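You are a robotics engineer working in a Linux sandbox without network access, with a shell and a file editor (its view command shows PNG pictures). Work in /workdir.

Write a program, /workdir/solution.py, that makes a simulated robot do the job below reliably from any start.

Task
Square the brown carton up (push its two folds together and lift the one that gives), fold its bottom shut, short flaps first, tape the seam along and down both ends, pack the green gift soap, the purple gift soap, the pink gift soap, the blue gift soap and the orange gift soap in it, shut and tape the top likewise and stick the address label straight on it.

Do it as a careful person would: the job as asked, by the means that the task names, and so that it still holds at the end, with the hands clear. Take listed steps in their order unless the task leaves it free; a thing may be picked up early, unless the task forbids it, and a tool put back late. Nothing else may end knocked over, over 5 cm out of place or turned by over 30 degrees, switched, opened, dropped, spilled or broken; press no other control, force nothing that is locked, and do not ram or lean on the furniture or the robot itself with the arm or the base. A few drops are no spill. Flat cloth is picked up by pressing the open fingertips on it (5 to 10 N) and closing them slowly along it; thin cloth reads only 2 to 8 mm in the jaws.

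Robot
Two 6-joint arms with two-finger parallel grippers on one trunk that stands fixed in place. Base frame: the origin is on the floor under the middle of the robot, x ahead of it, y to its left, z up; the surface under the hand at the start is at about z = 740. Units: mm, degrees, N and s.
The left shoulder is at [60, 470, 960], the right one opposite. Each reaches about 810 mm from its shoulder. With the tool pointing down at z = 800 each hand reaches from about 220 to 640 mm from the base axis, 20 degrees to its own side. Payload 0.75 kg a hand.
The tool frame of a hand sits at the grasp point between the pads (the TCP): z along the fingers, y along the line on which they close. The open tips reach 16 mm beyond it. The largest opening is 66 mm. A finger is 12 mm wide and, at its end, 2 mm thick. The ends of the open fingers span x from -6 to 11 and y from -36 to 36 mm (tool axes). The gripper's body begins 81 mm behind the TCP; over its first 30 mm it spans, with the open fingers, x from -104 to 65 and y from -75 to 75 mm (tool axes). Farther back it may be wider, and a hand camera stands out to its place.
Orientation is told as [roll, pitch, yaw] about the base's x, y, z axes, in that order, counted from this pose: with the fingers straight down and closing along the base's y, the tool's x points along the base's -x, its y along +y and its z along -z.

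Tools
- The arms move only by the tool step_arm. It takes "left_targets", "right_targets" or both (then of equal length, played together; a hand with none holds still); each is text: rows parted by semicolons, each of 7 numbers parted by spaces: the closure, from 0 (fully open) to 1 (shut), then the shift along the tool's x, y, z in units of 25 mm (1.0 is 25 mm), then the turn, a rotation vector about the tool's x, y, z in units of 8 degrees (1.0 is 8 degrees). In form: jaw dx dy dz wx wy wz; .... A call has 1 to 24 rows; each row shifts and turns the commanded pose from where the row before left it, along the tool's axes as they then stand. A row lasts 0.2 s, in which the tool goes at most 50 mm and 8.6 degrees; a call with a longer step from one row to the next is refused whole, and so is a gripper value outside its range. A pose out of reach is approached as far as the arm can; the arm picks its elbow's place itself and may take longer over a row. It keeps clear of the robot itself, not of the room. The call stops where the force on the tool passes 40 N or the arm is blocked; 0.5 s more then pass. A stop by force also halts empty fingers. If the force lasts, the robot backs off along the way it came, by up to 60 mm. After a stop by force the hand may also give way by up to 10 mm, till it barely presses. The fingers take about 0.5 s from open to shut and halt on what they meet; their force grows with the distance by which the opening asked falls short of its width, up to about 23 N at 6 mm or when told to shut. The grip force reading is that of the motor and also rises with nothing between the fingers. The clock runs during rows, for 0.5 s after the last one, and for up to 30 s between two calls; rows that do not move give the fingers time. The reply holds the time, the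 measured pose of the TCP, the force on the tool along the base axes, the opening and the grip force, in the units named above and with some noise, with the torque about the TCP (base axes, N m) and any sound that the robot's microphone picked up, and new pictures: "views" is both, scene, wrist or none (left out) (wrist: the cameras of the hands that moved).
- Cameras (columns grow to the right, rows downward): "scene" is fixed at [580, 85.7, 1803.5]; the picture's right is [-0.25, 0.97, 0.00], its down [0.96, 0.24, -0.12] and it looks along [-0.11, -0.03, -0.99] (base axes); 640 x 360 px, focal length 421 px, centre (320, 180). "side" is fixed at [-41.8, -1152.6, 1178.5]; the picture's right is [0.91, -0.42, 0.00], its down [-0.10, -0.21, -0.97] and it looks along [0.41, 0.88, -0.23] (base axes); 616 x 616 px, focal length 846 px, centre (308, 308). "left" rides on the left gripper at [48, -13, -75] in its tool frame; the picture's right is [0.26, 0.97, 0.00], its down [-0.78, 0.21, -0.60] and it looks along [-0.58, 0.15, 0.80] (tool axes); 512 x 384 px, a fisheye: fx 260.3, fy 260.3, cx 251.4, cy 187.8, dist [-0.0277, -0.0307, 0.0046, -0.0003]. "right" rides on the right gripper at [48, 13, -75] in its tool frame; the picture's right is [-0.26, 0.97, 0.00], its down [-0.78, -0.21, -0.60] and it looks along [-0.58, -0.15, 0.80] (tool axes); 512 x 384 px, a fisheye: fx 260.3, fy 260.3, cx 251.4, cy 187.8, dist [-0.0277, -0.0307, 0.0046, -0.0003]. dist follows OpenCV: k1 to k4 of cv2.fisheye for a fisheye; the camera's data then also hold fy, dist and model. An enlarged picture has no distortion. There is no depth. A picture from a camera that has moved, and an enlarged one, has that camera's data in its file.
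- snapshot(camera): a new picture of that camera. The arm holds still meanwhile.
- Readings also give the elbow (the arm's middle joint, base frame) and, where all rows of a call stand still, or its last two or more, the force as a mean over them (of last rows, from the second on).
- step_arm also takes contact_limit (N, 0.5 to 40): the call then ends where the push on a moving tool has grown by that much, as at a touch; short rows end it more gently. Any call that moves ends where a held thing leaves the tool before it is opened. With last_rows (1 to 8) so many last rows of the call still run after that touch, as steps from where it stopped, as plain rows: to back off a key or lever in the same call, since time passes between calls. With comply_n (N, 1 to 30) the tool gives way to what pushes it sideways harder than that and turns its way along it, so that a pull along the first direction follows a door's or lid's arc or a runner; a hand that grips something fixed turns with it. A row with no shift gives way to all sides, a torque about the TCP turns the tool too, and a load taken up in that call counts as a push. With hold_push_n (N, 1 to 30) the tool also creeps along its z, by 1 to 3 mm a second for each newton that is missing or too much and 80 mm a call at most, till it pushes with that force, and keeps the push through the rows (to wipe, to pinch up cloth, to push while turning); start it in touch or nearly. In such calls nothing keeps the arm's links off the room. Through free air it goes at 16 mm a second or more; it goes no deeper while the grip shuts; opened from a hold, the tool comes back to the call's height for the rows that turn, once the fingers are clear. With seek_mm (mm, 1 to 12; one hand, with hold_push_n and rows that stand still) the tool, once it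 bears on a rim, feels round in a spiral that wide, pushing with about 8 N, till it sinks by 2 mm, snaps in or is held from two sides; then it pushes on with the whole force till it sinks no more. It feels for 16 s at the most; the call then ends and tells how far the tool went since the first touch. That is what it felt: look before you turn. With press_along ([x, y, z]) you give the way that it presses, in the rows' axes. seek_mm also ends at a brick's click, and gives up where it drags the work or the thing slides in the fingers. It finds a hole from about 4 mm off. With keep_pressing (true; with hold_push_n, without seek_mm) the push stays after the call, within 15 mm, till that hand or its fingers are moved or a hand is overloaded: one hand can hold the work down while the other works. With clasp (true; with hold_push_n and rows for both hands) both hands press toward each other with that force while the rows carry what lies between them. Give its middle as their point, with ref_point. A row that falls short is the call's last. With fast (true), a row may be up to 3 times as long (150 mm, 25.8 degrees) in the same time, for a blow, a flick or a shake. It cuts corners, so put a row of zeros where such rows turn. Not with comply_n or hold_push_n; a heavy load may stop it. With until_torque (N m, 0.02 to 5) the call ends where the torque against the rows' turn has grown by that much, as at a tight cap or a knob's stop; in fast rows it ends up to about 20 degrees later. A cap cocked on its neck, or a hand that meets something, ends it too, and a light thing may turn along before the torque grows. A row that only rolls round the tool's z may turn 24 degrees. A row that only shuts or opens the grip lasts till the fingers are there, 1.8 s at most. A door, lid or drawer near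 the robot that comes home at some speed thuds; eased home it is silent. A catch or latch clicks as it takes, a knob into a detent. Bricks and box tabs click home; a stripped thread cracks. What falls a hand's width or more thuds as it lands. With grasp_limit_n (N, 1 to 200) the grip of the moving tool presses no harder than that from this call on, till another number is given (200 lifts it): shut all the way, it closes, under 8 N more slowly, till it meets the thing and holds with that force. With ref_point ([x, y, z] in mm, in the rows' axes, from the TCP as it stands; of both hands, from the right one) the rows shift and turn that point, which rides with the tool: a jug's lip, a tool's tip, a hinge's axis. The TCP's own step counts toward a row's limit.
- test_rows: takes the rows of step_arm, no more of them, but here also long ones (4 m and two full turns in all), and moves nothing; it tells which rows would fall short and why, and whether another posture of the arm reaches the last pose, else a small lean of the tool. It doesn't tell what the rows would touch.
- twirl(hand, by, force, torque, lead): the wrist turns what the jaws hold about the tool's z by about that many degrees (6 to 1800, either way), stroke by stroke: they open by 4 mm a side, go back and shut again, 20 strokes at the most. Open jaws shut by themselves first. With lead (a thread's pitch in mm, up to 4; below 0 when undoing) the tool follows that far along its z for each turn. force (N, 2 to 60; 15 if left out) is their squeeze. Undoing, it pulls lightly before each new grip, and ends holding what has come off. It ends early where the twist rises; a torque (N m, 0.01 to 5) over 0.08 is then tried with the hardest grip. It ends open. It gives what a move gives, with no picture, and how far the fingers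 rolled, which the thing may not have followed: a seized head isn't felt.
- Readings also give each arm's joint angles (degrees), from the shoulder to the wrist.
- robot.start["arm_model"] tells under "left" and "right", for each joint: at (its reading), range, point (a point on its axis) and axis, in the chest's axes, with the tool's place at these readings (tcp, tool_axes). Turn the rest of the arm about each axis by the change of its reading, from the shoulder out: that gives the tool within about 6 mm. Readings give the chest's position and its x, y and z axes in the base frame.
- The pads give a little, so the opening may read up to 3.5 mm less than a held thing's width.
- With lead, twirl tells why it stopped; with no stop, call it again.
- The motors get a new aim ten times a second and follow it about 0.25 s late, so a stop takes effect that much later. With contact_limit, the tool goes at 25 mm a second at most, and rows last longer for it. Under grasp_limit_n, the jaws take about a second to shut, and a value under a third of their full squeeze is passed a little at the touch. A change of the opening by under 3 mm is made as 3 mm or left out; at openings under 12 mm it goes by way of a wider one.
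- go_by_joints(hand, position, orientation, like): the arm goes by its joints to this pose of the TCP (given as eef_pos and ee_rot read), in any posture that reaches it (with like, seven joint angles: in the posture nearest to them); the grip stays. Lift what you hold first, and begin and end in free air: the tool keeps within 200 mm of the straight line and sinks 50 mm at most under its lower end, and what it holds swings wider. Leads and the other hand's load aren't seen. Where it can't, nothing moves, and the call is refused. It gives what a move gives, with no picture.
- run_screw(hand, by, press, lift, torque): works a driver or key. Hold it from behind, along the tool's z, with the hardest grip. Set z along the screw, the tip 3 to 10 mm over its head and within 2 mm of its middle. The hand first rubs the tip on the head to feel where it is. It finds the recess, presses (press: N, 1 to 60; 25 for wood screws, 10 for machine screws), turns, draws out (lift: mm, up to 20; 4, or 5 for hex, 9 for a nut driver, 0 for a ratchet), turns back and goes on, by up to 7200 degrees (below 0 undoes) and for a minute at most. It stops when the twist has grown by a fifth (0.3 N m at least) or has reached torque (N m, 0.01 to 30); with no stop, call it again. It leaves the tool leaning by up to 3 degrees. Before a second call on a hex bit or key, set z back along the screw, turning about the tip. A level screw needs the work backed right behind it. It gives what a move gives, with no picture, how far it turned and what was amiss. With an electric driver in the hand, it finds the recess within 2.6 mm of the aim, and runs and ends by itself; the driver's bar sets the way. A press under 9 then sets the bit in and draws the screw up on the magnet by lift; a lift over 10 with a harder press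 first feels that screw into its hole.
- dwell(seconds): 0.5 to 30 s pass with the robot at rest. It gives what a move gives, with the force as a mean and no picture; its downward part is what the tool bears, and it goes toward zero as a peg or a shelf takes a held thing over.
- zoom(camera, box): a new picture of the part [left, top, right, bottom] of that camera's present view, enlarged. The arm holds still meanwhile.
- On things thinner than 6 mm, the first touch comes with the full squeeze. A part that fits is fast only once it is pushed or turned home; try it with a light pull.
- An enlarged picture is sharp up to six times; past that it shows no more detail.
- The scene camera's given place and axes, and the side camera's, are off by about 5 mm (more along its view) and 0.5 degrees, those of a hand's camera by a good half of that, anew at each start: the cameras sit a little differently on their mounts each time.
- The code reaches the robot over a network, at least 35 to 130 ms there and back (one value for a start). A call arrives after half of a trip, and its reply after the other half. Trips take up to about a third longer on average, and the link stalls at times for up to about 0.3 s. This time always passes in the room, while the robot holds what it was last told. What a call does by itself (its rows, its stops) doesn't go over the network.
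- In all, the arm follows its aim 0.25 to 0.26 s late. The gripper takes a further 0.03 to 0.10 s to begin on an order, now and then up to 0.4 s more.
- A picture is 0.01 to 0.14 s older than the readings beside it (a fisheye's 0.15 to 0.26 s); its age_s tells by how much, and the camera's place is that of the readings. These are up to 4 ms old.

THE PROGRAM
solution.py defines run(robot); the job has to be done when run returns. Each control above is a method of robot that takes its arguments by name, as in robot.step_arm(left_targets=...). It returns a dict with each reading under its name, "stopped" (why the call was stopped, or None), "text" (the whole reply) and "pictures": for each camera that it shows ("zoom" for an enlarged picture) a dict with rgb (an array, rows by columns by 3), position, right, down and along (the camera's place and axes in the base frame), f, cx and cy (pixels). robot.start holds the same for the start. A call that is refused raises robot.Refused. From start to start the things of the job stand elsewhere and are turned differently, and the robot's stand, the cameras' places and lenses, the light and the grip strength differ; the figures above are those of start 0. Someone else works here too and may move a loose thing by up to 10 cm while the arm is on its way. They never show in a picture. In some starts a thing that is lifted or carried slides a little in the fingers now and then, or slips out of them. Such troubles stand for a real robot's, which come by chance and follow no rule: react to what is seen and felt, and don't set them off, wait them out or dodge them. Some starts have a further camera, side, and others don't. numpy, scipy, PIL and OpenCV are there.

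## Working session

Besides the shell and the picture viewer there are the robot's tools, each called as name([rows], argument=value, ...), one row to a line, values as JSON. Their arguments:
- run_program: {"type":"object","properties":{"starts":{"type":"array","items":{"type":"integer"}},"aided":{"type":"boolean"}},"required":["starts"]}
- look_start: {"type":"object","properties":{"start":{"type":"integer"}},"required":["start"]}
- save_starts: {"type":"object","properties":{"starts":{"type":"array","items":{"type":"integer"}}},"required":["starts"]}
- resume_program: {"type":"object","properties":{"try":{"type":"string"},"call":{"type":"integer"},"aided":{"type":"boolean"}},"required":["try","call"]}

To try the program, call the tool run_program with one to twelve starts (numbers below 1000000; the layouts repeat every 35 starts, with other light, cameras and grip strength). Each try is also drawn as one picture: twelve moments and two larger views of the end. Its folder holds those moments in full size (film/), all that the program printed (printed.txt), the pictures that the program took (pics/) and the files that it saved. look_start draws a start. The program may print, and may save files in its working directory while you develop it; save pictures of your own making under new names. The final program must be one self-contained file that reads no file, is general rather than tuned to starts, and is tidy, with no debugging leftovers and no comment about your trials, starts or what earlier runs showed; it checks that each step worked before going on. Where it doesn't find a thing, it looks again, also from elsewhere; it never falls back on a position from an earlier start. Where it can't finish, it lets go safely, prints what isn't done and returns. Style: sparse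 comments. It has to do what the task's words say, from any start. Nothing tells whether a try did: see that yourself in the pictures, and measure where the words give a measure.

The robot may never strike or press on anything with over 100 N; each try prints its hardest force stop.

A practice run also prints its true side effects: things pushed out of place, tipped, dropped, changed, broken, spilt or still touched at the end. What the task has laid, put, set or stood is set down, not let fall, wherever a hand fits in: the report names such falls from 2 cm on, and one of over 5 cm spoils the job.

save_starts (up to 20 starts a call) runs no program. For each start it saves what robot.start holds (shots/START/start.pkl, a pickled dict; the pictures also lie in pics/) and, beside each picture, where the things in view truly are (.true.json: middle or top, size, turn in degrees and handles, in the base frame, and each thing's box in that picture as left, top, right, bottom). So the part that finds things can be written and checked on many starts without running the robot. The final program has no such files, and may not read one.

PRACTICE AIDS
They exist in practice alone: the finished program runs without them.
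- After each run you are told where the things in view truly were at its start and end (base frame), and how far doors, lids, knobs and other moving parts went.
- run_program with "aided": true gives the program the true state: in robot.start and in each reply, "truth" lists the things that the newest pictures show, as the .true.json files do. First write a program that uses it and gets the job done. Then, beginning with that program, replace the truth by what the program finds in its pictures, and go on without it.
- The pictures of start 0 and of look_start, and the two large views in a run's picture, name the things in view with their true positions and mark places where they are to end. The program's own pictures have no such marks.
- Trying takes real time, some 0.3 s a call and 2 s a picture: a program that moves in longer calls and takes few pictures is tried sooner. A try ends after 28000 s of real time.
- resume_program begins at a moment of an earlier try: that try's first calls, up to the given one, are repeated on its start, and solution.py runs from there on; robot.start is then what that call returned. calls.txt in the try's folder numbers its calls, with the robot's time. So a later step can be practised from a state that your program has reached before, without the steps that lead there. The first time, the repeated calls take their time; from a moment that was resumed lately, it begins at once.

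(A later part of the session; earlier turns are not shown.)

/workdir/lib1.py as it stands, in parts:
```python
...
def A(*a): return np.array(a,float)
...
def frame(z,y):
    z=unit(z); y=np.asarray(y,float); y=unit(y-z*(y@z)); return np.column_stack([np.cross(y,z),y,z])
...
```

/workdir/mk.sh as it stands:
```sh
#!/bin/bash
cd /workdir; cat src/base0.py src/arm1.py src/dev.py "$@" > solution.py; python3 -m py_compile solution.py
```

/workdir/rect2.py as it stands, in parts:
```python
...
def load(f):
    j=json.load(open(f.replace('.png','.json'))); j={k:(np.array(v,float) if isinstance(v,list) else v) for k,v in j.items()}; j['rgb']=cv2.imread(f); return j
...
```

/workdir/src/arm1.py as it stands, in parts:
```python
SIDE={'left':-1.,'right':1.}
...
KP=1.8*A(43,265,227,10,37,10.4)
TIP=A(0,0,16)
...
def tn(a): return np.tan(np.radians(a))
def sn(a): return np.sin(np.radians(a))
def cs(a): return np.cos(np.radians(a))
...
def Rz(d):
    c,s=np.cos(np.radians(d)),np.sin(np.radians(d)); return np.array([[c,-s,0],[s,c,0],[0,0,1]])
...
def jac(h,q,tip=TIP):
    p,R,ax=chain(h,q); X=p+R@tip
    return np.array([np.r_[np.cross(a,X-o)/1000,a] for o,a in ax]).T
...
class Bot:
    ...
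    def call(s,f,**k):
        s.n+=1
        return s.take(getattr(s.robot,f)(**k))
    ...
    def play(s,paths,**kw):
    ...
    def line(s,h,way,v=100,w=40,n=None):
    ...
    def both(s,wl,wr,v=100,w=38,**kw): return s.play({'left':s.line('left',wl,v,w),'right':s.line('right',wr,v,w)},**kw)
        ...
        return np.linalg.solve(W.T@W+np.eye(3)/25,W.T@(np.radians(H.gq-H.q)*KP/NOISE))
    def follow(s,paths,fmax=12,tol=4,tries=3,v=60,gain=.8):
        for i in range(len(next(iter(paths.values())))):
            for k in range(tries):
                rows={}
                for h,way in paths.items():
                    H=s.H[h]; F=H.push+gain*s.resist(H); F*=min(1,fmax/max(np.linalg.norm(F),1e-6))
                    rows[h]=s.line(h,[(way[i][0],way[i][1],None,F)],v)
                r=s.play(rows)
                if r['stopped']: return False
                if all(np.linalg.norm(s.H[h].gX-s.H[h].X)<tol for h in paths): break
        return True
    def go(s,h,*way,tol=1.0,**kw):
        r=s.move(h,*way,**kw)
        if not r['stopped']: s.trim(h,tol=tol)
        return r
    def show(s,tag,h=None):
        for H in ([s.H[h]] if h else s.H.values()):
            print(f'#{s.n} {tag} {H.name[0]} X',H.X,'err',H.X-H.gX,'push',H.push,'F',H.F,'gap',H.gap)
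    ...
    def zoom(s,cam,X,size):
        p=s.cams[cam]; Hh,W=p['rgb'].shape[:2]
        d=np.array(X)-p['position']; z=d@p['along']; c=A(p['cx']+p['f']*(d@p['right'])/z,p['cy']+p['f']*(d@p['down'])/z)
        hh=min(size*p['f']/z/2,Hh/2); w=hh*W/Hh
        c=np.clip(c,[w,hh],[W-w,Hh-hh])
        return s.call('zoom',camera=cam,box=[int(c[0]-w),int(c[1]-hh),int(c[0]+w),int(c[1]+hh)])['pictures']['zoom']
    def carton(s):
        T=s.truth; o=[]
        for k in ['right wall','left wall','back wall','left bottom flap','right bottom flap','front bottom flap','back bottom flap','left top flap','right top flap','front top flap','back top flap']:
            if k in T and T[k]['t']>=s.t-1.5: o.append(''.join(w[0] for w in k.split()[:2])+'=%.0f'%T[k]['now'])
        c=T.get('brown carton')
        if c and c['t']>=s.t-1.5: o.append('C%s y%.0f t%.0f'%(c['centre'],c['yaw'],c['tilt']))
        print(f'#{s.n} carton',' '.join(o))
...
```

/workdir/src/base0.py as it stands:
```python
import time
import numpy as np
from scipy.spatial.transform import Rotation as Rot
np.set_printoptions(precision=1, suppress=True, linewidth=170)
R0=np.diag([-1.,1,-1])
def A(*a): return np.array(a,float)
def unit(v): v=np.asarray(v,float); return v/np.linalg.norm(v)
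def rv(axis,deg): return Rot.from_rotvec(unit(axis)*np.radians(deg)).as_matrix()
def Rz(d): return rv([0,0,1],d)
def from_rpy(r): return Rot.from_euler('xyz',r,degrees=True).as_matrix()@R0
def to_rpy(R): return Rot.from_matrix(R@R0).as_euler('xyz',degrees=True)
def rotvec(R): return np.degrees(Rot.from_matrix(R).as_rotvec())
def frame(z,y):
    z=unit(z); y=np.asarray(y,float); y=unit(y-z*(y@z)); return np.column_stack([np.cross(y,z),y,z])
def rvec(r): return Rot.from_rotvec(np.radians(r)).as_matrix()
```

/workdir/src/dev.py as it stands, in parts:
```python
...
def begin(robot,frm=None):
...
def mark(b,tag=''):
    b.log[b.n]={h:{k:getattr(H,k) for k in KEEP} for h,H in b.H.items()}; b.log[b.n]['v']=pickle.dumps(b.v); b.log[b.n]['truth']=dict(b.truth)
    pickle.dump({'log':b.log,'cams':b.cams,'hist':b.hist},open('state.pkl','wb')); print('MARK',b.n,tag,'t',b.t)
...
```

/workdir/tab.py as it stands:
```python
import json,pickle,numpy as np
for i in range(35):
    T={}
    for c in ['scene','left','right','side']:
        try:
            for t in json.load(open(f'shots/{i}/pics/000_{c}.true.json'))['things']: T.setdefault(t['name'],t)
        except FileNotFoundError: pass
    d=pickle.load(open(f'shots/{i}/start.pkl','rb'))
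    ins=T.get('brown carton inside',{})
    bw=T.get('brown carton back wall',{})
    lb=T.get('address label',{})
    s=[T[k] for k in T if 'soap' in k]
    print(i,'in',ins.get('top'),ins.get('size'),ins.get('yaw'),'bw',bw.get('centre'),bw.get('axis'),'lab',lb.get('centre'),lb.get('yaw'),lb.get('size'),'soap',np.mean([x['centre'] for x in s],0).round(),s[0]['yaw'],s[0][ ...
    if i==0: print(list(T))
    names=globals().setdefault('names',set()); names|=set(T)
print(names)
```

View /workdir/shots/20/pics/000_scene.png

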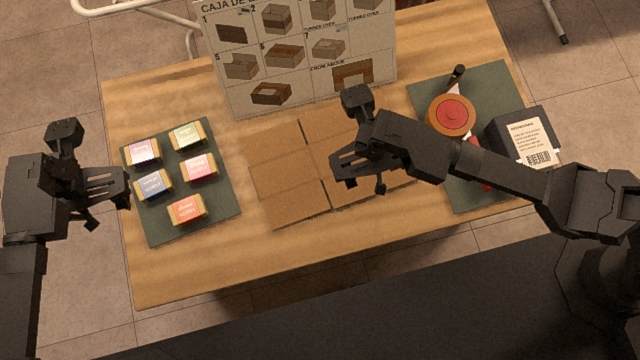

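View /workdir/shots/20/pics/000_side.png

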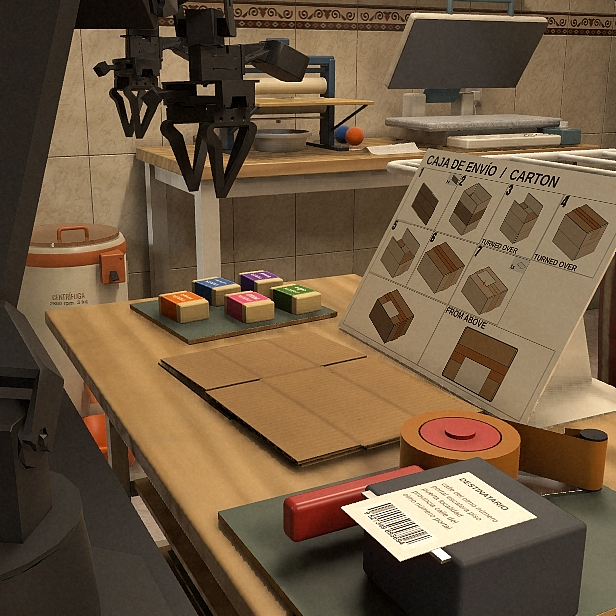

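View /workdir/v/a.png

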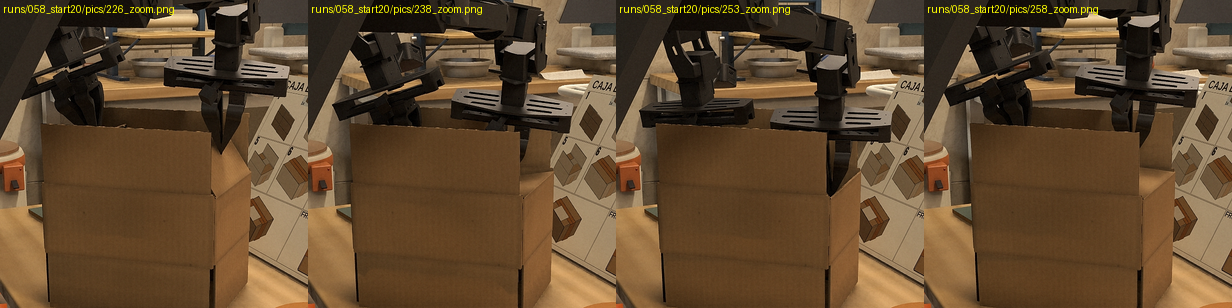

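```bash
cd /workdir && cat shots/20/pics/000_scene.true.json | python3 -c "
import json,sys
for t in json.load(sys.stdin): print(t)" | cut -c1-330; python3 tab.py | cut -c1-200
```

```text
time_s
things
0 in [455.0, 65.0, 818.0] [208.0, 138.0] -90.0 bw [495.0, -85.0, 751.0] [-1.0, 0.0, 0.0] lab [435.0, -421.0, 824.0] -90.0 [76.0, 114.0, 0.0] soap [513. 310. 764.] -87.0 [78.0, 50.0, 30.0] 5 cam [ 580.
['green gift soap', 'brown carton inside', 'purple gift soap', 'pink gift soap', 'blue gift soap', 'orange gift soap', 'address label', 'brown carton back bottom flap', 'brown carton front bottom flap
1 in [311.0, 12.0, 818.0] [208.0, 138.0] -88.0 bw [355.0, -137.0, 751.0] [-1.0, -0.03, 0.0] lab [325.0, -515.0, 824.0] -91.0 [76.0, 114.0, 0.0] soap [537. 239. 764.] 5.0 [78.0, 50.0, 30.0] 5 cam [ 331
2 in [409.0, 99.0, 818.0] [208.0, 138.0] -113.0 bw [386.0, -54.0, 751.0] [-0.92, 0.39, 0.0] lab [410.0, -429.0, 824.0] -92.0 [76.0, 114.0, 0.0] soap [499. 374. 764.] -81.0 [78.0, 50.0, 30.0] 5 cam [  
3 in [405.0, 65.0, 818.0] [208.0, 138.0] -90.0 bw [445.0, -85.0, 751.0] [-1.0, 0.0, 0.0] lab [362.0, -396.0, 824.0] -90.0 [76.0, 114.0, 0.0] soap [405. 320. 761.] -5.0 [78.0, 50.0, 30.0] 6 cam [  17.5
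4 in [406.0, 109.0, 818.0] [208.0, 138.0] -100.0 bw [420.0, -46.0, 751.0] [-0.99, 0.17, 0.0] lab [380.0, -380.0, 824.0] -91.0 [76.0, 114.0, 0.0] soap [432. 403. 761.] 96.0 [78.0, 50.0, 30.0] 6 cam [ -
5 in [457.0, 68.0, 818.0] [208.0, 138.0] -104.0 bw [459.0, -87.0, 751.0] [-0.97, 0.25, 0.0] lab [421.0, -417.0, 824.0] -90.0 [76.0, 114.0, 0.0] soap [477. 348. 761.] -72.0 [78.0, 50.0, 30.0] 6 cam [ 2
6 in [420.0, -3.0, 818.0] [208.0, 138.0] -76.0 bw [496.0, -138.0, 751.0] [-0.97, -0.25, 0.0] lab [417.0, -476.0, 824.0] -91.0 [76.0, 114.0, 0.0] soap [647. 321. 764.] -171.0 [78.0, 50.0, 30.0] 5 cam [
7 in [371.0, 113.0, 818.0] [208.0, 138.0] -91.0 bw [408.0, -38.0, 751.0] [-1.0, 0.02, 0.0] lab [374.0, -345.0, 824.0] -90.0 [76.0, 114.0, 0.0] soap [432. 376. 764.] -2.0 [78.0, 50.0, 30.0] 5 cam [ 122
8 in [446.0, 82.0, 818.0] [208.0, 138.0] -88.0 bw [492.0, -66.0, 751.0] [-1.0, -0.04, 0.0] lab [390.0, -383.0, 824.0] -90.0 [76.0, 114.0, 0.0] soap [414. 373. 761.] -98.0 [78.0, 50.0, 30.0] 6 cam [ 16
9 in [412.0, 38.0, 818.0] [208.0, 138.0] -80.0 bw [477.0, -103.0, 751.0] [-0.99, -0.17, 0.0] lab [423.0, -426.0, 824.0] -90.0 [76.0, 114.0, 0.0] soap [514. 354. 764.] -177.0 [78.0, 50.0, 30.0] 5 cam [
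10 in [413.0, -67.0, 818.0] [208.0, 138.0] -92.0 bw [448.0, -219.0, 751.0] [-1.0, 0.03, 0.0] lab [366.0, -528.0, 824.0] -90.0 [76.0, 114.0, 0.0] soap [410. 234. 761.] -90.0 [78.0, 50.0, 30.0] 6 cam [ 
11 in [414.0, 86.0, 818.0] [208.0, 138.0] -80.0 bw [479.0, -55.0, 751.0] [-0.98, -0.17, 0.0] lab [446.0, -379.0, 824.0] -92.0 [76.0, 114.0, 0.0] soap [498. 396. 764.] -93.0 [78.0, 50.0, 30.0] 5 cam [ 
12 in [427.0, -18.0, 818.0] [208.0, 138.0] -97.0 bw [448.0, -171.0, 751.0] [-0.99, 0.12, 0.0] lab [376.0, -502.0, 824.0] -88.0 [76.0, 114.0, 0.0] soap [429. 249. 761.] -100.0 [78.0, 50.0, 30.0] 6 cam 
13 in [368.0, -6.0, 818.0] [208.0, 138.0] -96.0 bw [391.0, -160.0, 751.0] [-0.99, 0.11, 0.0] lab [368.0, -500.0, 824.0] -89.0 [76.0, 114.0, 0.0] soap [454. 240. 761.] -82.0 [78.0, 50.0, 30.0] 6 cam [ 
14 in [435.0, 93.0, 818.0] [208.0, 138.0] -85.0 bw [488.0, -52.0, 751.0] [-1.0, -0.09, 0.0] lab [418.0, -384.0, 824.0] -89.0 [76.0, 114.0, 0.0] soap [484. 405. 761.] -164.0 [78.0, 50.0, 30.0] 6 cam [ 
15 in [368.0, 4.0, 818.0] [208.0, 138.0] -77.0 bw [441.0, -133.0, 751.0] [-0.97, -0.23, 0.0] lab [343.0, -479.0, 824.0] -88.0 [76.0, 114.0, 0.0] soap [522. 302. 764.] 82.0 [78.0, 50.0, 30.0] 5 cam [ 5
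16 in [371.0, 89.0, 818.0] [208.0, 138.0] -88.0 bw [416.0, -60.0, 751.0] [-1.0, -0.03, 0.0] lab [327.0, -374.0, 824.0] -90.0 [76.0, 114.0, 0.0] soap [391. 376. 761.] -91.0 [78.0, 50.0, 30.0] 6 cam [ 1
17 in [437.0, 108.0, 818.0] [208.0, 138.0] -88.0 bw [482.0, -41.0, 751.0] [-1.0, -0.03, 0.0] lab [367.0, -367.0, 824.0] -88.0 [76.0, 114.0, 0.0] soap [430. 393. 764.] -75.0 [78.0, 50.0, 30.0] 5 cam [ 
18 in [306.0, 69.0, 818.0] [208.0, 138.0] -87.0 bw [353.0, -78.0, 751.0] [-1.0, -0.05, 0.0] lab [331.0, -425.0, 824.0] -93.0 [76.0, 114.0, 0.0] soap [460. 344. 764.] -86.0 [78.0, 50.0, 30.0] 5 cam [ 1
19 in [434.0, 138.0, 818.0] [208.0, 138.0] -92.0 bw None None lab [430.0, -325.0, 824.0] -91.0 [76.0, 114.0, 0.0] soap [484. 412. 761.] -92.0 [78.0, 50.0, 30.0] 6 cam [ 222.5  -25.1 1903.3] 442.0 [0.0
20 in [438.0, 70.0, 818.0] [208.0, 138.0] -85.0 bw [491.0, -76.0, 751.0] [-1.0, -0.09, 0.0] lab [372.0, -438.0, 824.0] -89.0 [76.0, 114.0, 0.0] soap [538. 352. 761.] 100.0 [78.0, 50.0, 30.0] 6 cam [ 1
21 in [374.0, 77.0, 818.0] [208.0, 138.0] -94.0 bw [404.0, -75.0, 751.0] [-1.0, 0.06, 0.0] lab [371.0, -405.0, 824.0] -88.0 [76.0, 114.0, 0.0] soap [490. 333. 764.] 84.0 [78.0, 50.0, 30.0] 5 cam [ 103
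22 in [404.0, 90.0, 818.0] [208.0, 138.0] -68.0 bw [498.0, -34.0, 751.0] [-0.92, -0.38, 0.0] lab [419.0, -387.0, 824.0] -90.0 [76.0, 114.0, 0.0] soap [611. 410. 764.] -75.0 [78.0, 50.0, 30.0] 5 cam [ 
23 in [422.0, 95.0, 818.0] [208.0, 138.0] -92.0 bw [456.0, -56.0, 751.0] [-1.0, 0.04, 0.0] lab [364.0, -383.0, 824.0] -91.0 [76.0, 114.0, 0.0] soap [417. 370. 764.] -78.0 [78.0, 50.0, 30.0] 5 cam [ 52
24 in [324.0, 80.0, 818.0] [208.0, 138.0] -76.0 bw [398.0, -56.0, 751.0] [-0.97, -0.24, 0.0] lab [318.0, -402.0, 824.0] -93.0 [76.0, 114.0, 0.0] soap [448. 350. 764.] -88.0 [78.0, 50.0, 30.0] 5 cam [ 
25 in [359.0, 133.0, 818.0] [208.0, 138.0] -85.0 bw [411.0, -13.0, 751.0] [-1.0, -0.08, 0.0] lab [331.0, -388.0, 824.0] -90.0 [76.0, 114.0, 0.0] soap [462. 381. 761.] -88.0 [78.0, 50.0, 30.0] 6 cam [ 
26 in [364.0, 143.0, 818.0] [208.0, 138.0] -66.0 bw [461.0, 22.0, 751.0] [-0.91, -0.41, 0.0] lab [365.0, -337.0, 824.0] -89.0 [76.0, 114.0, 0.0] soap [459. 436. 761.] 73.0 [78.0, 50.0, 30.0] 6 cam [ 1
27 in [317.0, -57.0, 818.0] [208.0, 138.0] -88.0 bw [361.0, -205.0, 751.0] [-1.0, -0.03, 0.0] lab [335.0, -521.0, 824.0] -90.0 [76.0, 114.0, 0.0] soap [372. 242. 761.] -93.0 [78.0, 50.0, 30.0] 6 cam [
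28 in [427.0, -34.0, 818.0] [208.0, 138.0] -102.0 bw [434.0, -189.0, 751.0] [-0.98, 0.21, 0.0] lab [438.0, -535.0, 824.0] -87.0 [76.0, 114.0, 0.0] soap [534. 242. 764.] 80.0 [78.0, 50.0, 30.0] 5 cam [
29 in [384.0, -14.0, 818.0] [208.0, 138.0] -90.0 bw [424.0, -164.0, 751.0] [-1.0, 0.0, 0.0] lab [318.0, -480.0, 824.0] -91.0 [76.0, 114.0, 0.0] soap [357. 276. 761.] -88.0 [78.0, 50.0, 30.0] 6 cam [ 5
30 in [312.0, 62.0, 818.0] [208.0, 138.0] -100.0 bw [325.0, -92.0, 751.0] [-0.99, 0.17, 0.0] lab [329.0, -418.0, 824.0] -88.0 [76.0, 114.0, 0.0] soap [396. 349. 764.] -103.0 [78.0, 50.0, 30.0] 5 cam [
31 in [375.0, 120.0, 818.0] [208.0, 138.0] -71.0 bw [461.0, -9.0, 751.0] [-0.95, -0.32, 0.0] lab [385.0, -371.0, 824.0] -90.0 [76.0, 114.0, 0.0] soap [618. 395. 764.] 6.0 [78.0, 50.0, 30.0] 5 cam [ 40
32 in [354.0, 59.0, 818.0] [208.0, 138.0] -86.0 bw [405.0, -87.0, 751.0] [-1.0, -0.08, 0.0] lab [319.0, -400.0, 824.0] -91.0 [76.0, 114.0, 0.0] soap [367. 323. 761.] -6.0 [78.0, 50.0, 30.0] 6 cam [  7
33 in [436.0, 159.0, 818.0] [208.0, 138.0] -76.0 bw [511.0, 23.0, 751.0] [-0.97, -0.24, 0.0] lab [416.0, -311.0, 824.0] -90.0 [76.0, 114.0, 0.0] soap [483. 444. 761.] -2.0 [78.0, 50.0, 30.0] 6 cam [ 2
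34 in [383.0, 7.0, 820.0] [208.0, 138.0] -82.0 bw [444.0, -136.0, 754.0] [-0.99, -0.14, 0.0] lab [365.0, -435.0, 824.0] -91.0 [76.0, 114.0, 0.0] soap [383. 325. 761.] 12.0 [78.0, 50.0, 30.0] 6 cam [ 4
{'orange gift soap', 'green gift soap', 'address label', 'soap board', 'tape board', 'pink gift soap', 'label feeder', 'brown carton inside', 'brown carton right wall', 'brown carton back bottom flap'
```

```bash
cd /workdir && cat runs/058_start20/printed.txt | cut -c1-200; cat runs/047_start20/printed.txt | cut -c1-200 | head -40; ls runs/047_start20; cat t4.py
```

```text
MARK 182  t 239.9
#194 carton rw=84 lw=84 bw=96 lb=35 rb=40 fb=-1 bb=-2 lt=0 C[487.0, 32.0, 861.0] y138 t90
#194 45 l X [386.3  46.6 944.1] err [1.2 0.1 2.8] push [ 4.3 -2.2 -6.9] F [-4.3  2.8  4.9] gap 0.0
#194 45 r X [510.8 -64.7 941.9] err [  9.7 -10.3   0.6] push [ -0.4   3.3 -11.5] F [8.7 0.6 1.8] gap 0.0
#205 carton rw=87 lw=87 bw=93 lb=102 rb=82 fb=-2 bb=-1 lt=0 C[482.0, 39.0, 861.0] y138 t90
#205 90 l X [394.9  39.8 913.5] err [ 2.6 -0.5  7.5] push [-1.  -0.8  0.9] F [-0.4  3.2  5.9] gap 0.0
#205 90 r X [488.1 -40.4 898.5] err [-5.8  7.7 -7.5] push [ 2.1  3.5 -4.7] F [-10.7  -7.5   0.8] gap 0.0
#219 carton rw=87 lw=87 bw=93 lb=144 rb=136 fb=-2 lt=0 rt=-0 C[480.0, 38.0, 861.0] y138 t90
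#219 155 l X [376.8  52.2 882.1] err [ 3.9 -5.  10.5] push [-0.4 -0.  -1.3] F [ 2.5 -3.9  2.7] gap 0.0
#219 155 r X [509.2 -55.5 879.6] err [-4.2  9.5  8. ] push [-0.8 -3.8 11.3] F [0.4 6.  3.7] gap 0.0
#223 carton rw=87 lw=87 bw=93 lb=87 rb=82 fb=-2 bb=-1 lt=0 C[488.0, 34.0, 861.0] y137 t90
#223 0 l X [390.3  43.5 934.8] err [0.3 1.3 4.9] push [0. 0. 0.] F [ 10.1 -15.4   0.5] gap 0.0
#223 0 r X [497.1 -50.5 930.3] err [ 0.8 -0.4  0.4] push [0. 0. 0.] F [ 4.   2.6 -5.7] gap 0.0
MARK 223  t 281.1
#229 carton rw=88 lw=88 bw=92 lb=91 rb=92 fb=-1 bb=-1 rt=-0 C[323.0, -30.0, 861.0] y-83 t90
MARK 237  t 348.8
#244 15 l X [463.5  28.5 963.8] err [2.7 3.  0. ] push [-2.7 -2.8 -3. ] F [ 9.9 -2.3  0.4] gap 0.0
#244 15 r X [330.4  13.1 963.1] err [-1.3  1.2 -0.7] push [ 3.3 -1.  -0.3] F [-6.5 -5.6  1.2] gap 0.0
#246 carton rw=87 lw=87 bw=93 lb=91 rb=92 fb=9 bb=10 ft=1 C[328.0, -27.0, 861.0] y-83 t90
#252 30 l X [446.9  25.1 959. ] err [0.3 1.1 0.3] push [-6.  -2.3 -3.3] F [ 25.2 -10.    0.3] gap 0.0
#252 30 r X [347.1  13.6 957.8] err [ 1.1  0.2 -0.9] push [ 9.5  2.4 -5.3] F [-10.4  -6.6   2.9] gap 0.0
#254 carton rw=87 lw=87 bw=93 lb=91 rb=92 fb=26 bb=26 ft=1 C[329.0, -28.0, 862.0] y-83 t90
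#261 60 l X [428.9  22.2 942.6] err [-0.2 -0.   6.7] push [-1.5 -1.4 -2.6] F [11.6 -6.3  2. ] gap 0.0
#261 60 r X [366.1  15.2 939. ] err [ 2.6 -0.1  3.1] push [ 1.3  0.4 -7. ] F [-2.1 -4.7  6.8] gap 0.0
#263 carton rw=87 lw=87 bw=93 lb=91 rb=92 fb=59 bb=48 ft=3 C[326.0, -29.0, 861.0] y-83 t90
#272 85 l X [423.2  19.9 915.9] err [-2.3 -1.9  1.7] push [-2.2 -0.4 -2.9] F [-4.6  3.6  6.1] gap 0.0
#272 85 r X [365.2  19.4 918.8] err [-1.8  3.8  4.6] push [-0.2 -0.7 -0. ] F [-1.7 -5.1  7.2] gap 0.0
#274 carton lw=87 bw=93 lb=91 rb=92 fb=86 bb=77 lt=0 ft=5 C[323.0, -28.0, 861.0] y-84 t90
MARK 275  t 384.1
#278 carton rw=87 lw=87 bw=93 lb=91 rb=92 fb=50 bb=45 ft=2 C[326.0, -28.0, 861.0] y-84 t90
MARK 278  t 385.9
calls.txt
film
film.png
pics
printed.txt
solution.py
state.pkl
from lib1 import *
def gunR(azd,th):
    d=Rz(azd)@A(1,0,0)
    gx=-Z*cs(th)-d*sn(th); gy=-d*cs(th)+Z*sn(th)
    return np.column_stack([gx,gy,np.cross(gx,gy)])
def stroke(top):
    P=[(-126,top-z,-60) for z in (55,25,0)]+[(-113-13*cs(a),top+13*sn(a),-60+a*.5) for a in np.linspace(0,90,9)[1:]]
    P+=[(a,top+13,np.interp(a,[-113,113],[-15,15])) for a in np.linspace(-113,113,12)[1:]]
    P+=[(113+13*sn(a),top+13*cs(a),15+a*.5) for a in np.linspace(0,90,9)[1:]]+[(126,top-z,60) for z in (25,50)]+[(126,top-50,t) for t in (50,40,30)]
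    return P
for el,roll in ((57,0),(57,180),(45,0),(70,0),(70,180),(90,180),(112,180),(112,0)):
    Gt=aim(0,el,roll).T; tip=Gt@A(195,-33,0); print('grip',el,roll)
    for dl in (0,15,30,45,60,75,90):
        o=[]
        for C in (A(370,-60,0),A(370,30,0),A(440,-60,0),A(440,30,0)):
            u=Rz(dl)@A(0,1,0)
            for top in (909,835):
                poses=[(C+u*a+Z*z,gunR(dl+90,th)@Gt.T) for a,z,th in stroke(top)]
                br=branches('right',poses,tip); o.append('%4.0f'%br[0][0] if br else '   x')
        print('  ',dl,' '.join(o))
```

```bash
cd /workdir && cat tab2.py; python3 tab2.py | cut -c1-180; python3 t4.py | grep -A7 -E "grip (90|112|70) 180"
```

```text
import json,pickle,numpy as np
for nm in ['red tape gun','tape board','soap board','label feeder','brown carton']:
  for i in range(35):
    T={}
    for c in ['scene','left','right','side']:
        try:
            for t in json.load(open(f'shots/{i}/pics/000_{c}.true.json'))['things']: T.setdefault(t['name'],t)
        except FileNotFoundError: pass
    if nm in T:
        t=dict(T[nm]); t.pop('box',0); print(i,t, 'lab', T.get('address label',{}).get('centre') if nm in('red tape gun','label feeder') else '')
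19 {'name': 'red tape gun', 'centre': [520.0, -199.0, 778.0], 'size': [307.0, 125.0, 58.0], 'yaw': -1.0, 'tilt': 0, 'foot_top_z': [749.0, 807.0], 'handles': [[426.0, -216.0, 778.0]
23 {'name': 'red tape gun', 'centre': [455.0, -258.0, 778.0], 'size': [307.0, 125.0, 58.0], 'yaw': -1.0, 'tilt': 0, 'foot_top_z': [749.0, 807.0], 'handles': [[361.0, -274.0, 778.0]
19 {'name': 'tape board', 'centre': [511.0, -259.0, 744.0], 'size': [260.0, 340.0, 9.0], 'yaw': -91.0, 'tilt': 0, 'foot_top_z': [740.0, 749.0]} lab 
3 {'name': 'soap board', 'centre': [407.0, 334.0, 744.0], 'size': [220.0, 260.0, 9.0], 'yaw': -9.0, 'tilt': 0, 'foot_top_z': [740.0, 749.0]} lab 
4 {'name': 'soap board', 'centre': [418.0, 402.0, 744.0], 'size': [220.0, 260.0, 9.0], 'yaw': 93.0, 'tilt': 0, 'foot_top_z': [740.0, 749.0]} lab 
5 {'name': 'soap board', 'centre': [490.0, 352.0, 744.0], 'size': [220.0, 260.0, 9.0], 'yaw': -75.0, 'tilt': 0, 'foot_top_z': [740.0, 749.0]} lab 
8 {'name': 'soap board', 'centre': [428.0, 370.0, 744.0], 'size': [220.0, 260.0, 9.0], 'yaw': -101.0, 'tilt': 0, 'foot_top_z': [740.0, 749.0]} lab 
10 {'name': 'soap board', 'centre': [424.0, 233.0, 744.0], 'size': [220.0, 260.0, 9.0], 'yaw': -93.0, 'tilt': 0, 'foot_top_z': [740.0, 749.0]} lab 
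12 {'name': 'soap board', 'centre': [443.0, 246.0, 744.0], 'size': [220.0, 260.0, 9.0], 'yaw': -103.0, 'tilt': 0, 'foot_top_z': [740.0, 749.0]} lab 
13 {'name': 'soap board', 'centre': [468.0, 241.0, 744.0], 'size': [220.0, 260.0, 9.0], 'yaw': -85.0, 'tilt': 0, 'foot_top_z': [740.0, 749.0]} lab 
14 {'name': 'soap board', 'centre': [487.0, 391.0, 744.0], 'size': [220.0, 260.0, 9.0], 'yaw': -167.0, 'tilt': 0, 'foot_top_z': [740.0, 749.0]} lab 
16 {'name': 'soap board', 'centre': [405.0, 375.0, 744.0], 'size': [220.0, 260.0, 9.0], 'yaw': -94.0, 'tilt': 0, 'foot_top_z': [740.0, 749.0]} lab 
19 {'name': 'soap board', 'centre': [498.0, 411.0, 744.0], 'size': [220.0, 260.0, 9.0], 'yaw': -95.0, 'tilt': 0, 'foot_top_z': [740.0, 749.0]} lab 
20 {'name': 'soap board', 'centre': [524.0, 351.0, 744.0], 'size': [220.0, 260.0, 9.0], 'yaw': 97.0, 'tilt': 0, 'foot_top_z': [740.0, 749.0]} lab 
25 {'name': 'soap board', 'centre': [476.0, 381.0, 744.0], 'size': [220.0, 260.0, 9.0], 'yaw': -91.0, 'tilt': 0, 'foot_top_z': [740.0, 749.0]} lab 
26 {'name': 'soap board', 'centre': [446.0, 441.0, 744.0], 'size': [220.0, 260.0, 9.0], 'yaw': 70.0, 'tilt': 0, 'foot_top_z': [740.0, 749.0]} lab 
27 {'name': 'soap board', 'centre': [386.0, 241.0, 744.0], 'size': [220.0, 260.0, 9.0], 'yaw': -96.0, 'tilt': 0, 'foot_top_z': [740.0, 749.0]} lab 
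29 {'name': 'soap board', 'centre': [371.0, 276.0, 744.0], 'size': [220.0, 260.0, 9.0], 'yaw': -91.0, 'tilt': 0, 'foot_top_z': [740.0, 749.0]} lab 
32 {'name': 'soap board', 'centre': [369.0, 337.0, 744.0], 'size': [220.0, 260.0, 9.0], 'yaw': -9.0, 'tilt': 0, 'foot_top_z': [740.0, 749.0]} lab 
33 {'name': 'soap board', 'centre': [484.0, 458.0, 744.0], 'size': [220.0, 260.0, 9.0], 'yaw': -5.0, 'tilt': 0, 'foot_top_z': [740.0, 749.0]} lab 
34 {'name': 'soap board', 'centre': [381.0, 339.0, 744.0], 'size': [220.0, 260.0, 9.0], 'yaw': 9.0, 'tilt': 0, 'foot_top_z': [740.0, 749.0]} lab 
19 {'name': 'label feeder', 'centre': [456.0, -325.0, 786.0], 'size': [120.0, 118.0, 75.0], 'yaw': -91.0, 'tilt': 0, 'foot_top_z': [749.0, 824.0]} lab [430.0, -325.0, 824.0]
1 {'name': 'brown carton', 'centre': [351.0, 13.0, 742.0], 'size': [220.0, 91.0, 4.0], 'yaw': -88.0, 'tilt': 0, 'foot_top_z': [740.0, 743.0]} lab 
2 {'name': 'brown carton', 'centre': [445.0, 83.0, 742.0], 'size': [220.0, 91.0, 4.0], 'yaw': -113.0, 'tilt': 0, 'foot_top_z': [740.0, 743.0]} lab 
3 {'name': 'brown carton', 'centre': [445.0, 65.0, 742.0], 'size': [220.0, 91.0, 4.0], 'yaw': -90.0, 'tilt': 0, 'foot_top_z': [740.0, 743.0]} lab 
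4 {'name': 'brown carton', 'centre': [445.0, 102.0, 742.0], 'size': [220.0, 91.0, 4.0], 'yaw': -100.0, 'tilt': 0, 'foot_top_z': [740.0, 743.0]} lab 
5 {'name': 'brown carton', 'centre': [496.0, 58.0, 742.0], 'size': [220.0, 91.0, 4.0], 'yaw': -104.0, 'tilt': 0, 'foot_top_z': [740.0, 743.0]} lab 
6 {'name': 'brown carton', 'centre': [459.0, 7.0, 742.0], 'size': [220.0, 91.0, 4.0], 'yaw': -76.0, 'tilt': 0, 'foot_top_z': [740.0, 743.0]} lab 
7 {'name': 'brown carton', 'centre': [411.0, 112.0, 742.0], 'size': [220.0, 91.0, 4.0], 'yaw': -91.0, 'tilt': 0, 'foot_top_z': [740.0, 743.0]} lab 
8 {'name': 'brown carton', 'centre': [486.0, 84.0, 742.0], 'size': [220.0, 91.0, 4.0], 'yaw': -88.0, 'tilt': 0, 'foot_top_z': [740.0, 743.0]} lab 
9 {'name': 'brown carton', 'centre': [451.0, 45.0, 742.0], 'size': [220.0, 91.0, 4.0], 'yaw': -80.0, 'tilt': 0, 'foot_top_z': [740.0, 743.0]} lab 
11 {'name': 'brown carton', 'centre': [453.0, 93.0, 742.0], 'size': [220.0, 91.0, 4.0], 'yaw': -80.0, 'tilt': 0, 'foot_top_z': [740.0, 743.0]} lab 
12 {'name': 'brown carton', 'centre': [466.0, -22.0, 742.0], 'size': [220.0, 91.0, 4.0], 'yaw': -97.0, 'tilt': 0, 'foot_top_z': [740.0, 743.0]} lab 
14 {'name': 'brown carton', 'centre': [474.0, 97.0, 742.0], 'size': [220.0, 91.0, 4.0], 'yaw': -85.0, 'tilt': 0, 'foot_top_z': [740.0, 743.0]} lab 
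15 {'name': 'brown carton', 'centre': [406.0, 13.0, 742.0], 'size': [220.0, 91.0, 4.0], 'yaw': -77.0, 'tilt': 0, 'foot_top_z': [740.0, 743.0]} lab 
16 {'name': 'brown carton', 'centre': [411.0, 90.0, 742.0], 'size': [220.0, 91.0, 4.0], 'yaw': -88.0, 'tilt': 0, 'foot_top_z': [740.0, 743.0]} lab 
17 {'name': 'brown carton', 'centre': [477.0, 109.0, 742.0], 'size': [220.0, 91.0, 4.0], 'yaw': -88.0, 'tilt': 0, 'foot_top_z': [740.0, 743.0]} lab 
18 {'name': 'brown carton', 'centre': [345.0, 71.0, 742.0], 'size': [220.0, 91.0, 4.0], 'yaw': -87.0, 'tilt': 0, 'foot_top_z': [740.0, 743.0]} lab 
19 {'name': 'brown carton', 'centre': [474.0, 137.0, 742.0], 'size': [220.0, 91.0, 4.0], 'yaw': -92.0, 'tilt': 0, 'foot_top_z': [740.0, 743.0]} lab 
20 {'name': 'brown carton', 'centre': [478.0, 74.0, 742.0], 'size': [220.0, 91.0, 4.0], 'yaw': -85.0, 'tilt': 0, 'foot_top_z': [740.0, 743.0]} lab 
21 {'name': 'brown carton', 'centre': [414.0, 74.0, 742.0], 'size': [220.0, 91.0, 4.0], 'yaw': -94.0, 'tilt': 0, 'foot_top_z': [740.0, 743.0]} lab 
22 {'name': 'brown carton', 'centre': [441.0, 105.0, 742.0], 'size': [220.0, 91.0, 4.0], 'yaw': -68.0, 'tilt': 0, 'foot_top_z': [740.0, 743.0]} lab 
23 {'name': 'brown carton', 'centre': [462.0, 94.0, 742.0], 'size': [220.0, 91.0, 4.0], 'yaw': -92.0, 'tilt': 0, 'foot_top_z': [740.0, 743.0]} lab 
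24 {'name': 'brown carton', 'centre': [362.0, 89.0, 742.0], 'size': [220.0, 91.0, 4.0], 'yaw': -76.0, 'tilt': 0, 'foot_top_z': [740.0, 743.0]} lab 
25 {'name': 'brown carton', 'centre': [398.0, 137.0, 742.0], 'size': [220.0, 91.0, 4.0], 'yaw': -85.0, 'tilt': 0, 'foot_top_z': [740.0, 743.0]} lab 
26 {'name': 'brown carton', 'centre': [401.0, 159.0, 742.0], 'size': [220.0, 91.0, 4.0], 'yaw': -66.0, 'tilt': 0, 'foot_top_z': [740.0, 743.0]} lab 
27 {'name': 'brown carton', 'centre': [356.0, -56.0, 742.0], 'size': [220.0, 91.0, 4.0], 'yaw': -88.0, 'tilt': 0, 'foot_top_z': [740.0, 743.0]} lab 
28 {'name': 'brown carton', 'centre': [466.0, -43.0, 742.0], 'size': [220.0, 91.0, 4.0], 'yaw': -102.0, 'tilt': 0, 'foot_top_z': [740.0, 743.0]} lab 
29 {'name': 'brown carton', 'centre': [423.0, -14.0, 742.0], 'size': [220.0, 91.0, 4.0], 'yaw': -90.0, 'tilt': 0, 'foot_top_z': [740.0, 743.0]} lab 
30 {'name': 'brown carton', 'centre': [351.0, 55.0, 742.0], 'size': [220.0, 91.0, 4.0], 'yaw': -100.0, 'tilt': 0, 'foot_top_z': [740.0, 743.0]} lab 
31 {'name': 'brown carton', 'centre': [412.0, 133.0, 742.0], 'size': [220.0, 91.0, 4.0], 'yaw': -71.0, 'tilt': 0, 'foot_top_z': [740.0, 743.0]} lab 
32 {'name': 'brown carton', 'centre': [394.0, 62.0, 742.0], 'size': [220.0, 91.0, 4.0], 'yaw': -86.0, 'tilt': 0, 'foot_top_z': [740.0, 743.0]} lab 
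33 {'name': 'brown carton', 'centre': [475.0, 168.0, 742.0], 'size': [220.0, 91.0, 4.0], 'yaw': -76.0, 'tilt': 0, 'foot_top_z': [740.0, 743.0]} lab 
34 {'name': 'brown carton', 'centre': [422.0, 12.0, 743.0], 'size': [220.0, 91.0, 4.0], 'yaw': -82.0, 'tilt': 1, 'foot_top_z': [740.0, 746.0]} lab 
grip 70 180
   0    x    x    x    x    x    x    x    x
   15    x    x    x    x    x    x    x    x
   30    x    x    x    x    x    x    x    x
   45   11   20    x    x   13   14    x    x
   60   10    9   14    5    x    x    x    x
   75    x    x    x    x    x    x    x    x
   90    x    x    x    x    x    x    x    x
grip 90 180
   0    x    x    x    x    x    x    x    x
   15    x    x    x    x    x    x    x    x
   30   18   10    x    x   17    9    x    x
   45   33   23   17    9   26   16   17    9
   60   23   13   19    9   10    1    5   -5
   75    5   -5   -8    x    x    x    x    x
   90    x    x    x    x    x    x    x    x
grip 112 180
   0    x    x    x    x    x    x    x    x
   15    8   -1    x    x    4   -5    x    x
   30   19    9    1   -9   21   12   -4    x
   45   30   18   20   11   24   13   19    9
   60   23   11   18    7   13    2    8   -3
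   75   11    1    4   -7   -7    x    x    x
   90  -12    x    x    x    x    x    x    x
```

```bash
cd /workdir && cat runs/048_start20/solution.py | sed -n '/^def run/,$p'; cat runs/057_start20/solution.py | sed -n '/^def run/,$p'; cat runs/047_start20/solution.py | sed -n '/^def run/,$p'; python3 -c "
import pickle
s=pickle.load(open('shots/20/start.pkl','rb'))
for j in s['arm_model']['right']['joints'] if 'joints' in s['arm_model']['right'] else [s['arm_model']['right']]: print(j)
"
```

```text
def run(robot):
    b=begin(robot,('047_start20',278)); H=b.R
    C=A(402,-22,740); dl=6; u=Rz(dl)@A(0,1,0); n=Rz(dl)@A(1,0,0)
    def look(tag,X=C+Z*190,s=400):
        b.zoom('side',X,s); b.zoom('scene',X,s*.75); b.carton()
    b.both([(b.L.gX+Z*30+u*30,)],[(H.gX+Z*30-n*30-u*100,)])
    b.swing('right',A(380,-300,950),aim(1,52))
    R=aim(dl-90,45); X=C+u*85+Z*169
    b.go('left',(X+Z*70,R,0)); b.follow({'left':[(X+Z*z,R) for z in (45,30,15,5,0)]},fmax=8,tries=2); b.move('left',(None,None,None,A(0,0,-8))); b.show('hold','left'); look(0)
    hp=A(364,-334,778); G=Rz(1); R=aim(1,52); P=hp+G@A(38,0,2)
    H.tip=O
    b.move('right',(P+Z*130,R,.25)); b.go('right',(P+Z*50,)); b.go('right',(P,),v=40)
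    b.grip('right',1,rows=5); b.show('shut','right')
    Gt=b.v['G']=H.R.T@G@Ry(5); H.tip=Gt@A(199,-33,0); H.load=.4
    b.move('right',(H.gX+Z*40,),v=40); b.move('right',(H.gX+A(-60,0,180),))
    b.swing('right',C-u*150+Z*210,gunR(dl+90,0)@Gt.T); b.trim('right'); look(0,C-u*110+Z*220); mark(b)
def run(robot):
    b=begin(robot,('056_start20',330)); H=b.R; Gt=b.v['G']
    C=A(403,-22,740); dl=6; u=Rz(dl)@A(0,1,0); n=Rz(dl)@A(1,0,0)
    def look(tag): gunlook(b,C,dl,tag,220,C-u*120+Z*160)
    def P(a,z): return C+u*a+Z*z+n*10
    def R(th): return gunR(dl+90,th)@Gt.T
    for z in (155,165,175,183,191,199):
        b.move('right',(P(-120,z),),v=20); look(z)
    b.carton(); mark(b)
def run(robot):
    b=begin(robot,('042_start20',224))
    C=A(401,-26,740); dl=6; u=Rz(dl)@A(0,1,0); n=Rz(dl)@A(1,0,0)
    def look(tag):
        b.zoom('side',C+[0,0,190],400); b.zoom('scene',C+[0,0,190],300); b.carton()
    def spose(h,a,l=36,off=3):
        s=-SIDE[h]; r=np.radians(a); inw=-s*u
        X=C+s*u*110+Z*163+l*(inw*np.sin(r)+Z*np.cos(r))+off*(-inw*np.cos(r)+Z*np.sin(r))
        return X,aim(dl-90*s,np.interp(a,[0,60,135,160],[55,60,76,86]),90*SIDE[h])
    def sweep(a0,a1): b.both(*[[spose(h,a) for a in np.linspace(a0,a1,7)[1:]] for h in SIDE],v=60)
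    sweep(50,165); b.call('dwell',seconds=10); sweep(165,50); look(0)
    def pose(h,a,l=58,off=3):
        s=-SIDE[h]; inw=-s*n
        X=C+s*n*77+u*45+Z*167+l*(inw*sn(a)+Z*cs(a))+off*(-inw*cs(a)+Z*sn(a))
        return X,(aim(40,38) if h=='right' else aim(-112,38))
    b.both(*[[(b.H[h].gX+Z*90-SIDE[h]*u*40,)] for h in SIDE])
    for h in SIDE:
        X,R=pose(h,0,off=20); W=X-SIDE[h]*u*(90 if h=='left' else 60); b.swing(h,W+Z*50,R); b.go(h,(W,),(X,))
    mark(b)
    for a0,a1 in ((-5,15),(15,30),(30,60),(60,85)):
        b.follow({h:[pose(h,a,np.interp(a,[30,85],[58,48])) for a in np.linspace(a0,a1,4)[1:]] for h in SIDE}); b.show(a1); look(0)
    b.call('dwell',seconds=8); mark(b)
    b.both(*[[pose(h,a)+(None,O) for a in (80,60,40)] for h in SIDE]); look(0); mark(b)
{'at': [55.81, 35.2, 0.0, 46.74, 0.04, 99.09, 55.5], 'range': [[-175.0, 175.0], [-104.0, 70.0], [0.0, 0.0], [2.0, 178.0], [-175.0, 175.0], [-105.0, 126.0], [-175.0, 175.0]], 'point': [[60.0, -470.0, -48.1], [60.0, -470.0, 0.0], [60.0, -470.0, 0.0], [184.5, -286.7, 210.8], [295.8, -122.9, 238.9], [351.4, -41.0, 252.9], [350.3, -42.5, 148.2]], 'axis': [[0.0, 0.0, 1.0], [-0.8272, 0.5619, 0.0], [0.0, 0.0, 0.0], [-0.8272, 0.5619, 0.0], [0.5563, 0.8191, 0.1403], [-0.8273, 0.5618, 0.0008], [-0.0107, -0.0144, -0.9998]], 'slides': [False, False, False, False, False, False, False], 'tcp': [349.3, -43.9, 53.2], 'tool_axes': [[-0.9999, -0.0047, 0.01], [-0.0049, 0.9999, -0.0144], [-0.0099, -0.0144, -0.9998]]}
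```

```bash
cd /workdir && python3 - <<'E'
s=open('src/arm1.py').read()
old=s[s.index("    def follow("):s.index("    def go(")]
new='''    def follow(s,paths,fmax=12,tol=4,tries=3,v=60,gain=.7):
        for i in range(len(next(iter(paths.values())))):
            for k in range(tries):
                rows={}
                for h,way in paths.items():
                    H=s.H[h]; J=jac(h,H.q,H.tip)[:3]; c,V=np.linalg.eigh(1000*(J/KP)@J.T)
                    F=V@np.clip(V.T@H.push+gain*np.minimum(1/c,1.2)*(V.T@(H.gX-H.X)),-fmax,fmax)
                    rows[h]=s.line(h,[(way[i][0],way[i][1],None,F)],v)
                r=s.play(rows)
                if r['stopped']: return False
                if all(np.linalg.norm(s.H[h].gX-s.H[h].X)<tol for h in paths): break
        return True
'''
open('src/arm1.py','w').write(s.replace(old,new))
E
cat > src/e2.py <<'E'
def run(robot):
    b=begin(robot,('058_start20',182)); b.R.tip=TIP
    C=A(430,-19,740); dl=49; u=Rz(dl)@A(0,1,0); n=Rz(dl)@A(1,0,0)
    def look(tag):
        b.zoom('side',C+[0,0,190],400); b.zoom('scene',C+[0,0,190],300); b.carton(); b.show(tag)
    def pose(h,a,off=3):
        s=-SIDE[h]; inw=-s*u; l=np.interp(a,[40,100,150],[52,44,40])
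        X=C+s*u*111+n*20+Z*163+l*(inw*sn(a)+Z*cs(a))+off*(-inw*cs(a)+Z*sn(a))
        ln,lo=(15,np.interp(a,[0,80,150],[3,8,0])) if h=='right' else (10,np.interp(a,[0,90,150],[25,20,2]))
        return X,frame(-Z+tn(ln)*n+tn(lo)*inw,u)
    def sweep(a0,a1,k): return {h:[pose(h,a) for a in np.linspace(a0,a1,k+1)[1:]] for h in SIDE}
    b.follow(sweep(-15,45,4)); b.show(45); b.follow(sweep(45,90,3),tol=5); b.show(90); b.follow(sweep(90,155,4),tol=5); look(155)
    b.call('dwell',seconds=8); b.both(*[[pose(h,a)+(None,O) for a in (140,120,100,80,60)] for h in SIDE]); look(0); mark(b)
E
./mk.sh src/e2.py; rm -f v/a.png
```

```text
(no output)
```

resume_program(try="058_start20", call=182, aided=true)

```text
start 20: the program ran to its end; ended at 270 s after 27 calls; force stops 0; side effects: none; picture: runs/059_start20/film.png
truly, at the start (base frame, mm): brown carton middle [478.0, 74.0, 742.0], turned -85.0 degrees; green gift soap middle [615.0, 306.0, 764.0], turned 100.0 degrees; brown carton inside top [438.0, 70.0, 818.0], turned -85.0 degrees; purple gift soap middle [602.0, 415.0, 764.0], turned 93.0 degrees; pink gift soap middle [531.0, 296.0, 764.0], turned 95.0 degrees; blue gift soap middle [517.0, 405.0, 764.0], turned 102.0 degrees; orange gift soap middle [440.0, 340.0, 764.0], turned 99.0 degrees; address label middle [372.0, -438.0, 824.0], turned -89.0 degrees; brown carton back bottom flap middle [408.0, -83.0, 751.0], turned to 0.0 degrees (shut 90.0, open 0.0); brown carton right bottom flap middle [415.0, -118.0, 744.0], turned to -0.0 degrees (shut 90.0, open 0.0); brown carton front bottom flap middle [394.0, 66.0, 742.0], turned to 0.0 degrees (shut 90.0, open 0.0); brown carton back wall middle [491.0, -76.0, 751.0],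 turned to 178.0 degrees (shut 90.0, open 0.0); brown carton left bottom flap middle [395.0, 101.0, 748.0], turned to 0.0 degrees (shut 90.0, open 0.0); brown carton right wall middle [495.0, -111.0, 744.0], turned to 2.0 degrees (shut 90.0, open 0.0); soap board middle [524.0, 351.0, 744.0], turned 97.0 degrees; brown carton left wall middle [474.0, 109.0, 748.0], turned to 2.0 degrees (shut 90.0, open 0.0)
truly, at the end (base frame, mm): brown carton middle [477.0, 37.0, 861.0], turned 137.0 degrees; green gift soap middle [615.0, 306.0, 764.0], turned 100.0 degrees; brown carton inside top [424.0, -19.0, 901.0], turned 137.0 degrees; purple gift soap middle [602.0, 415.0, 764.0], turned 93.0 degrees; pink gift soap middle [531.0, 296.0, 764.0], turned 95.0 degrees; blue gift soap middle [517.0, 405.0, 764.0], turned 102.0 degrees; orange gift soap middle [440.0, 340.0, 764.0], turned 99.0 degrees; address label middle [372.0, -438.0, 824.0], turned -89.0 degrees; brown carton left bottom flap middle [477.0, -66.0, 895.0], turned to 103.0 degrees (shut 90.0, open 0.0); brown carton right bottom flap middle [366.0, 34.0, 894.0], turned to 103.6 degrees (shut 90.0, open 0.0); brown carton front bottom flap middle [477.0, 38.0, 945.0], turned to -1.5 degrees (shut 90.0, open 0.0); brown carton left wall middle [503.0, -93.0, 861.0], turned to 87.4 degrees (shut 90.0, open 0.0); brown carton right wall middle [340.0, 60.0, 861.0], turned to 87.4 degrees (shut 90.0, open 0.0); brown carton back bottom flap middle [366.0, -71.0, 945.0], turned to -1.4 degrees (shut 90.0, open 0.0); brown carton back wall middle [367.0, -70.0, 861.0], turned to 92.6 degrees (shut 90.0, open 0.0); brown carton left top flap middle [503.0, -93.0, 782.0], turned to 0.0 degrees (shut 90.0, open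 0.0)
truly, parts that move: brown carton back bottom flap turns from 90 (shut) to 0 (open) degrees: 0 at the start, -2.2 to 0.1 on the way, -1.4 at the end; brown carton right bottom flap turns from 90 (shut) to 0 (open) degrees: -0 at the start, -0 to 157.5 on the way, 103.6 at the end; brown carton front bottom flap turns from 90 (shut) to 0 (open) degrees: 0 at the start, -3 to 0.6 on the way, -1.5 at the end; brown carton back wall turns from 90 (shut) to 0 (open) degrees: 178 at the start, 92.5 to 178 on the way, 92.6 at the end; brown carton left bottom flap turns from 90 (shut) to 0 (open) degrees: 0 at the start, 0 to 155.7 on the way, 103 at the end; brown carton right wall turns from 90 (shut) to 0 (open) degrees: 2 at the start, 2 to 87.5 on the way, 87.4 at the end; brown carton left wall turns from 90 (shut) to 0 (open) degrees: 2 at the start, 2 to 87.5 on the way, 87.4 at the end; brown carton right top flap turns from 90 (shut) to 0 (open) degrees: -0 at the start, -0 to -0 on the way, -0 at the end
#190 45 l X [384.3  46.3 943.2] err [-0.8 -0.2  1.7] push [ 5.6 -3.6 -8.1] F [-11.5  13.7   1.4] gap 0.0
#190 45 r X [500.  -52.1 943.7] err [-1.1  2.2  2.3] push [-2.4  4.7 -8.5] F [22.5 11.1  6.6] gap 0.0
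#197 90 l X [395.5  41.4 903.8] err [ 2.   2.2 -2.2] push [  0.9  -0.8 -10.3] F [-1.4  4.6  4. ] gap 0.0
#197 90 r X [485.6 -41.5 902.1] err [-7.   5.5 -3.9] push [ 2.6  3.1 -7.9] F [-0.7  1.9  0.8] gap 0.0
#205 carton rw=86 lw=86 bw=94 lb=156 rb=158 fb=-2 lt=0 rt=-0 C[480.0, 33.0, 861.0] y138 t90
#205 155 l X [373.4  54.7 867.9] err [-0.7 -1.4 -0.1] push [-0.5 -0.2 -9.3] F [-6.1 11.8 -0.2] gap 0.0
#205 155 r X [510.2 -62.6 866.9] err [-1.8  1.3 -1.1] push [ 1.3 -2.8 -2.5] F [-2.4  4.8  6.4] gap 0.0
#209 carton rw=87 lw=87 bw=93 lb=103 rb=104 fb=-2 bb=-1 lt=0 C[477.0, 37.0, 861.0] y137 t90
#209 0 l X [391.1  42.3 933.4] err [0.6 0.4 3.2] push [0. 0. 0.] F [  9.8 -14.7  -0.3] gap 0.0
#209 0 r X [495.7 -49.4 933.5] err [-0.1  0.3  3.2] push [0. 0. 0.] F [11.9 10.1 -2. ] gap 0.0
MARK 209  t 270.2
```

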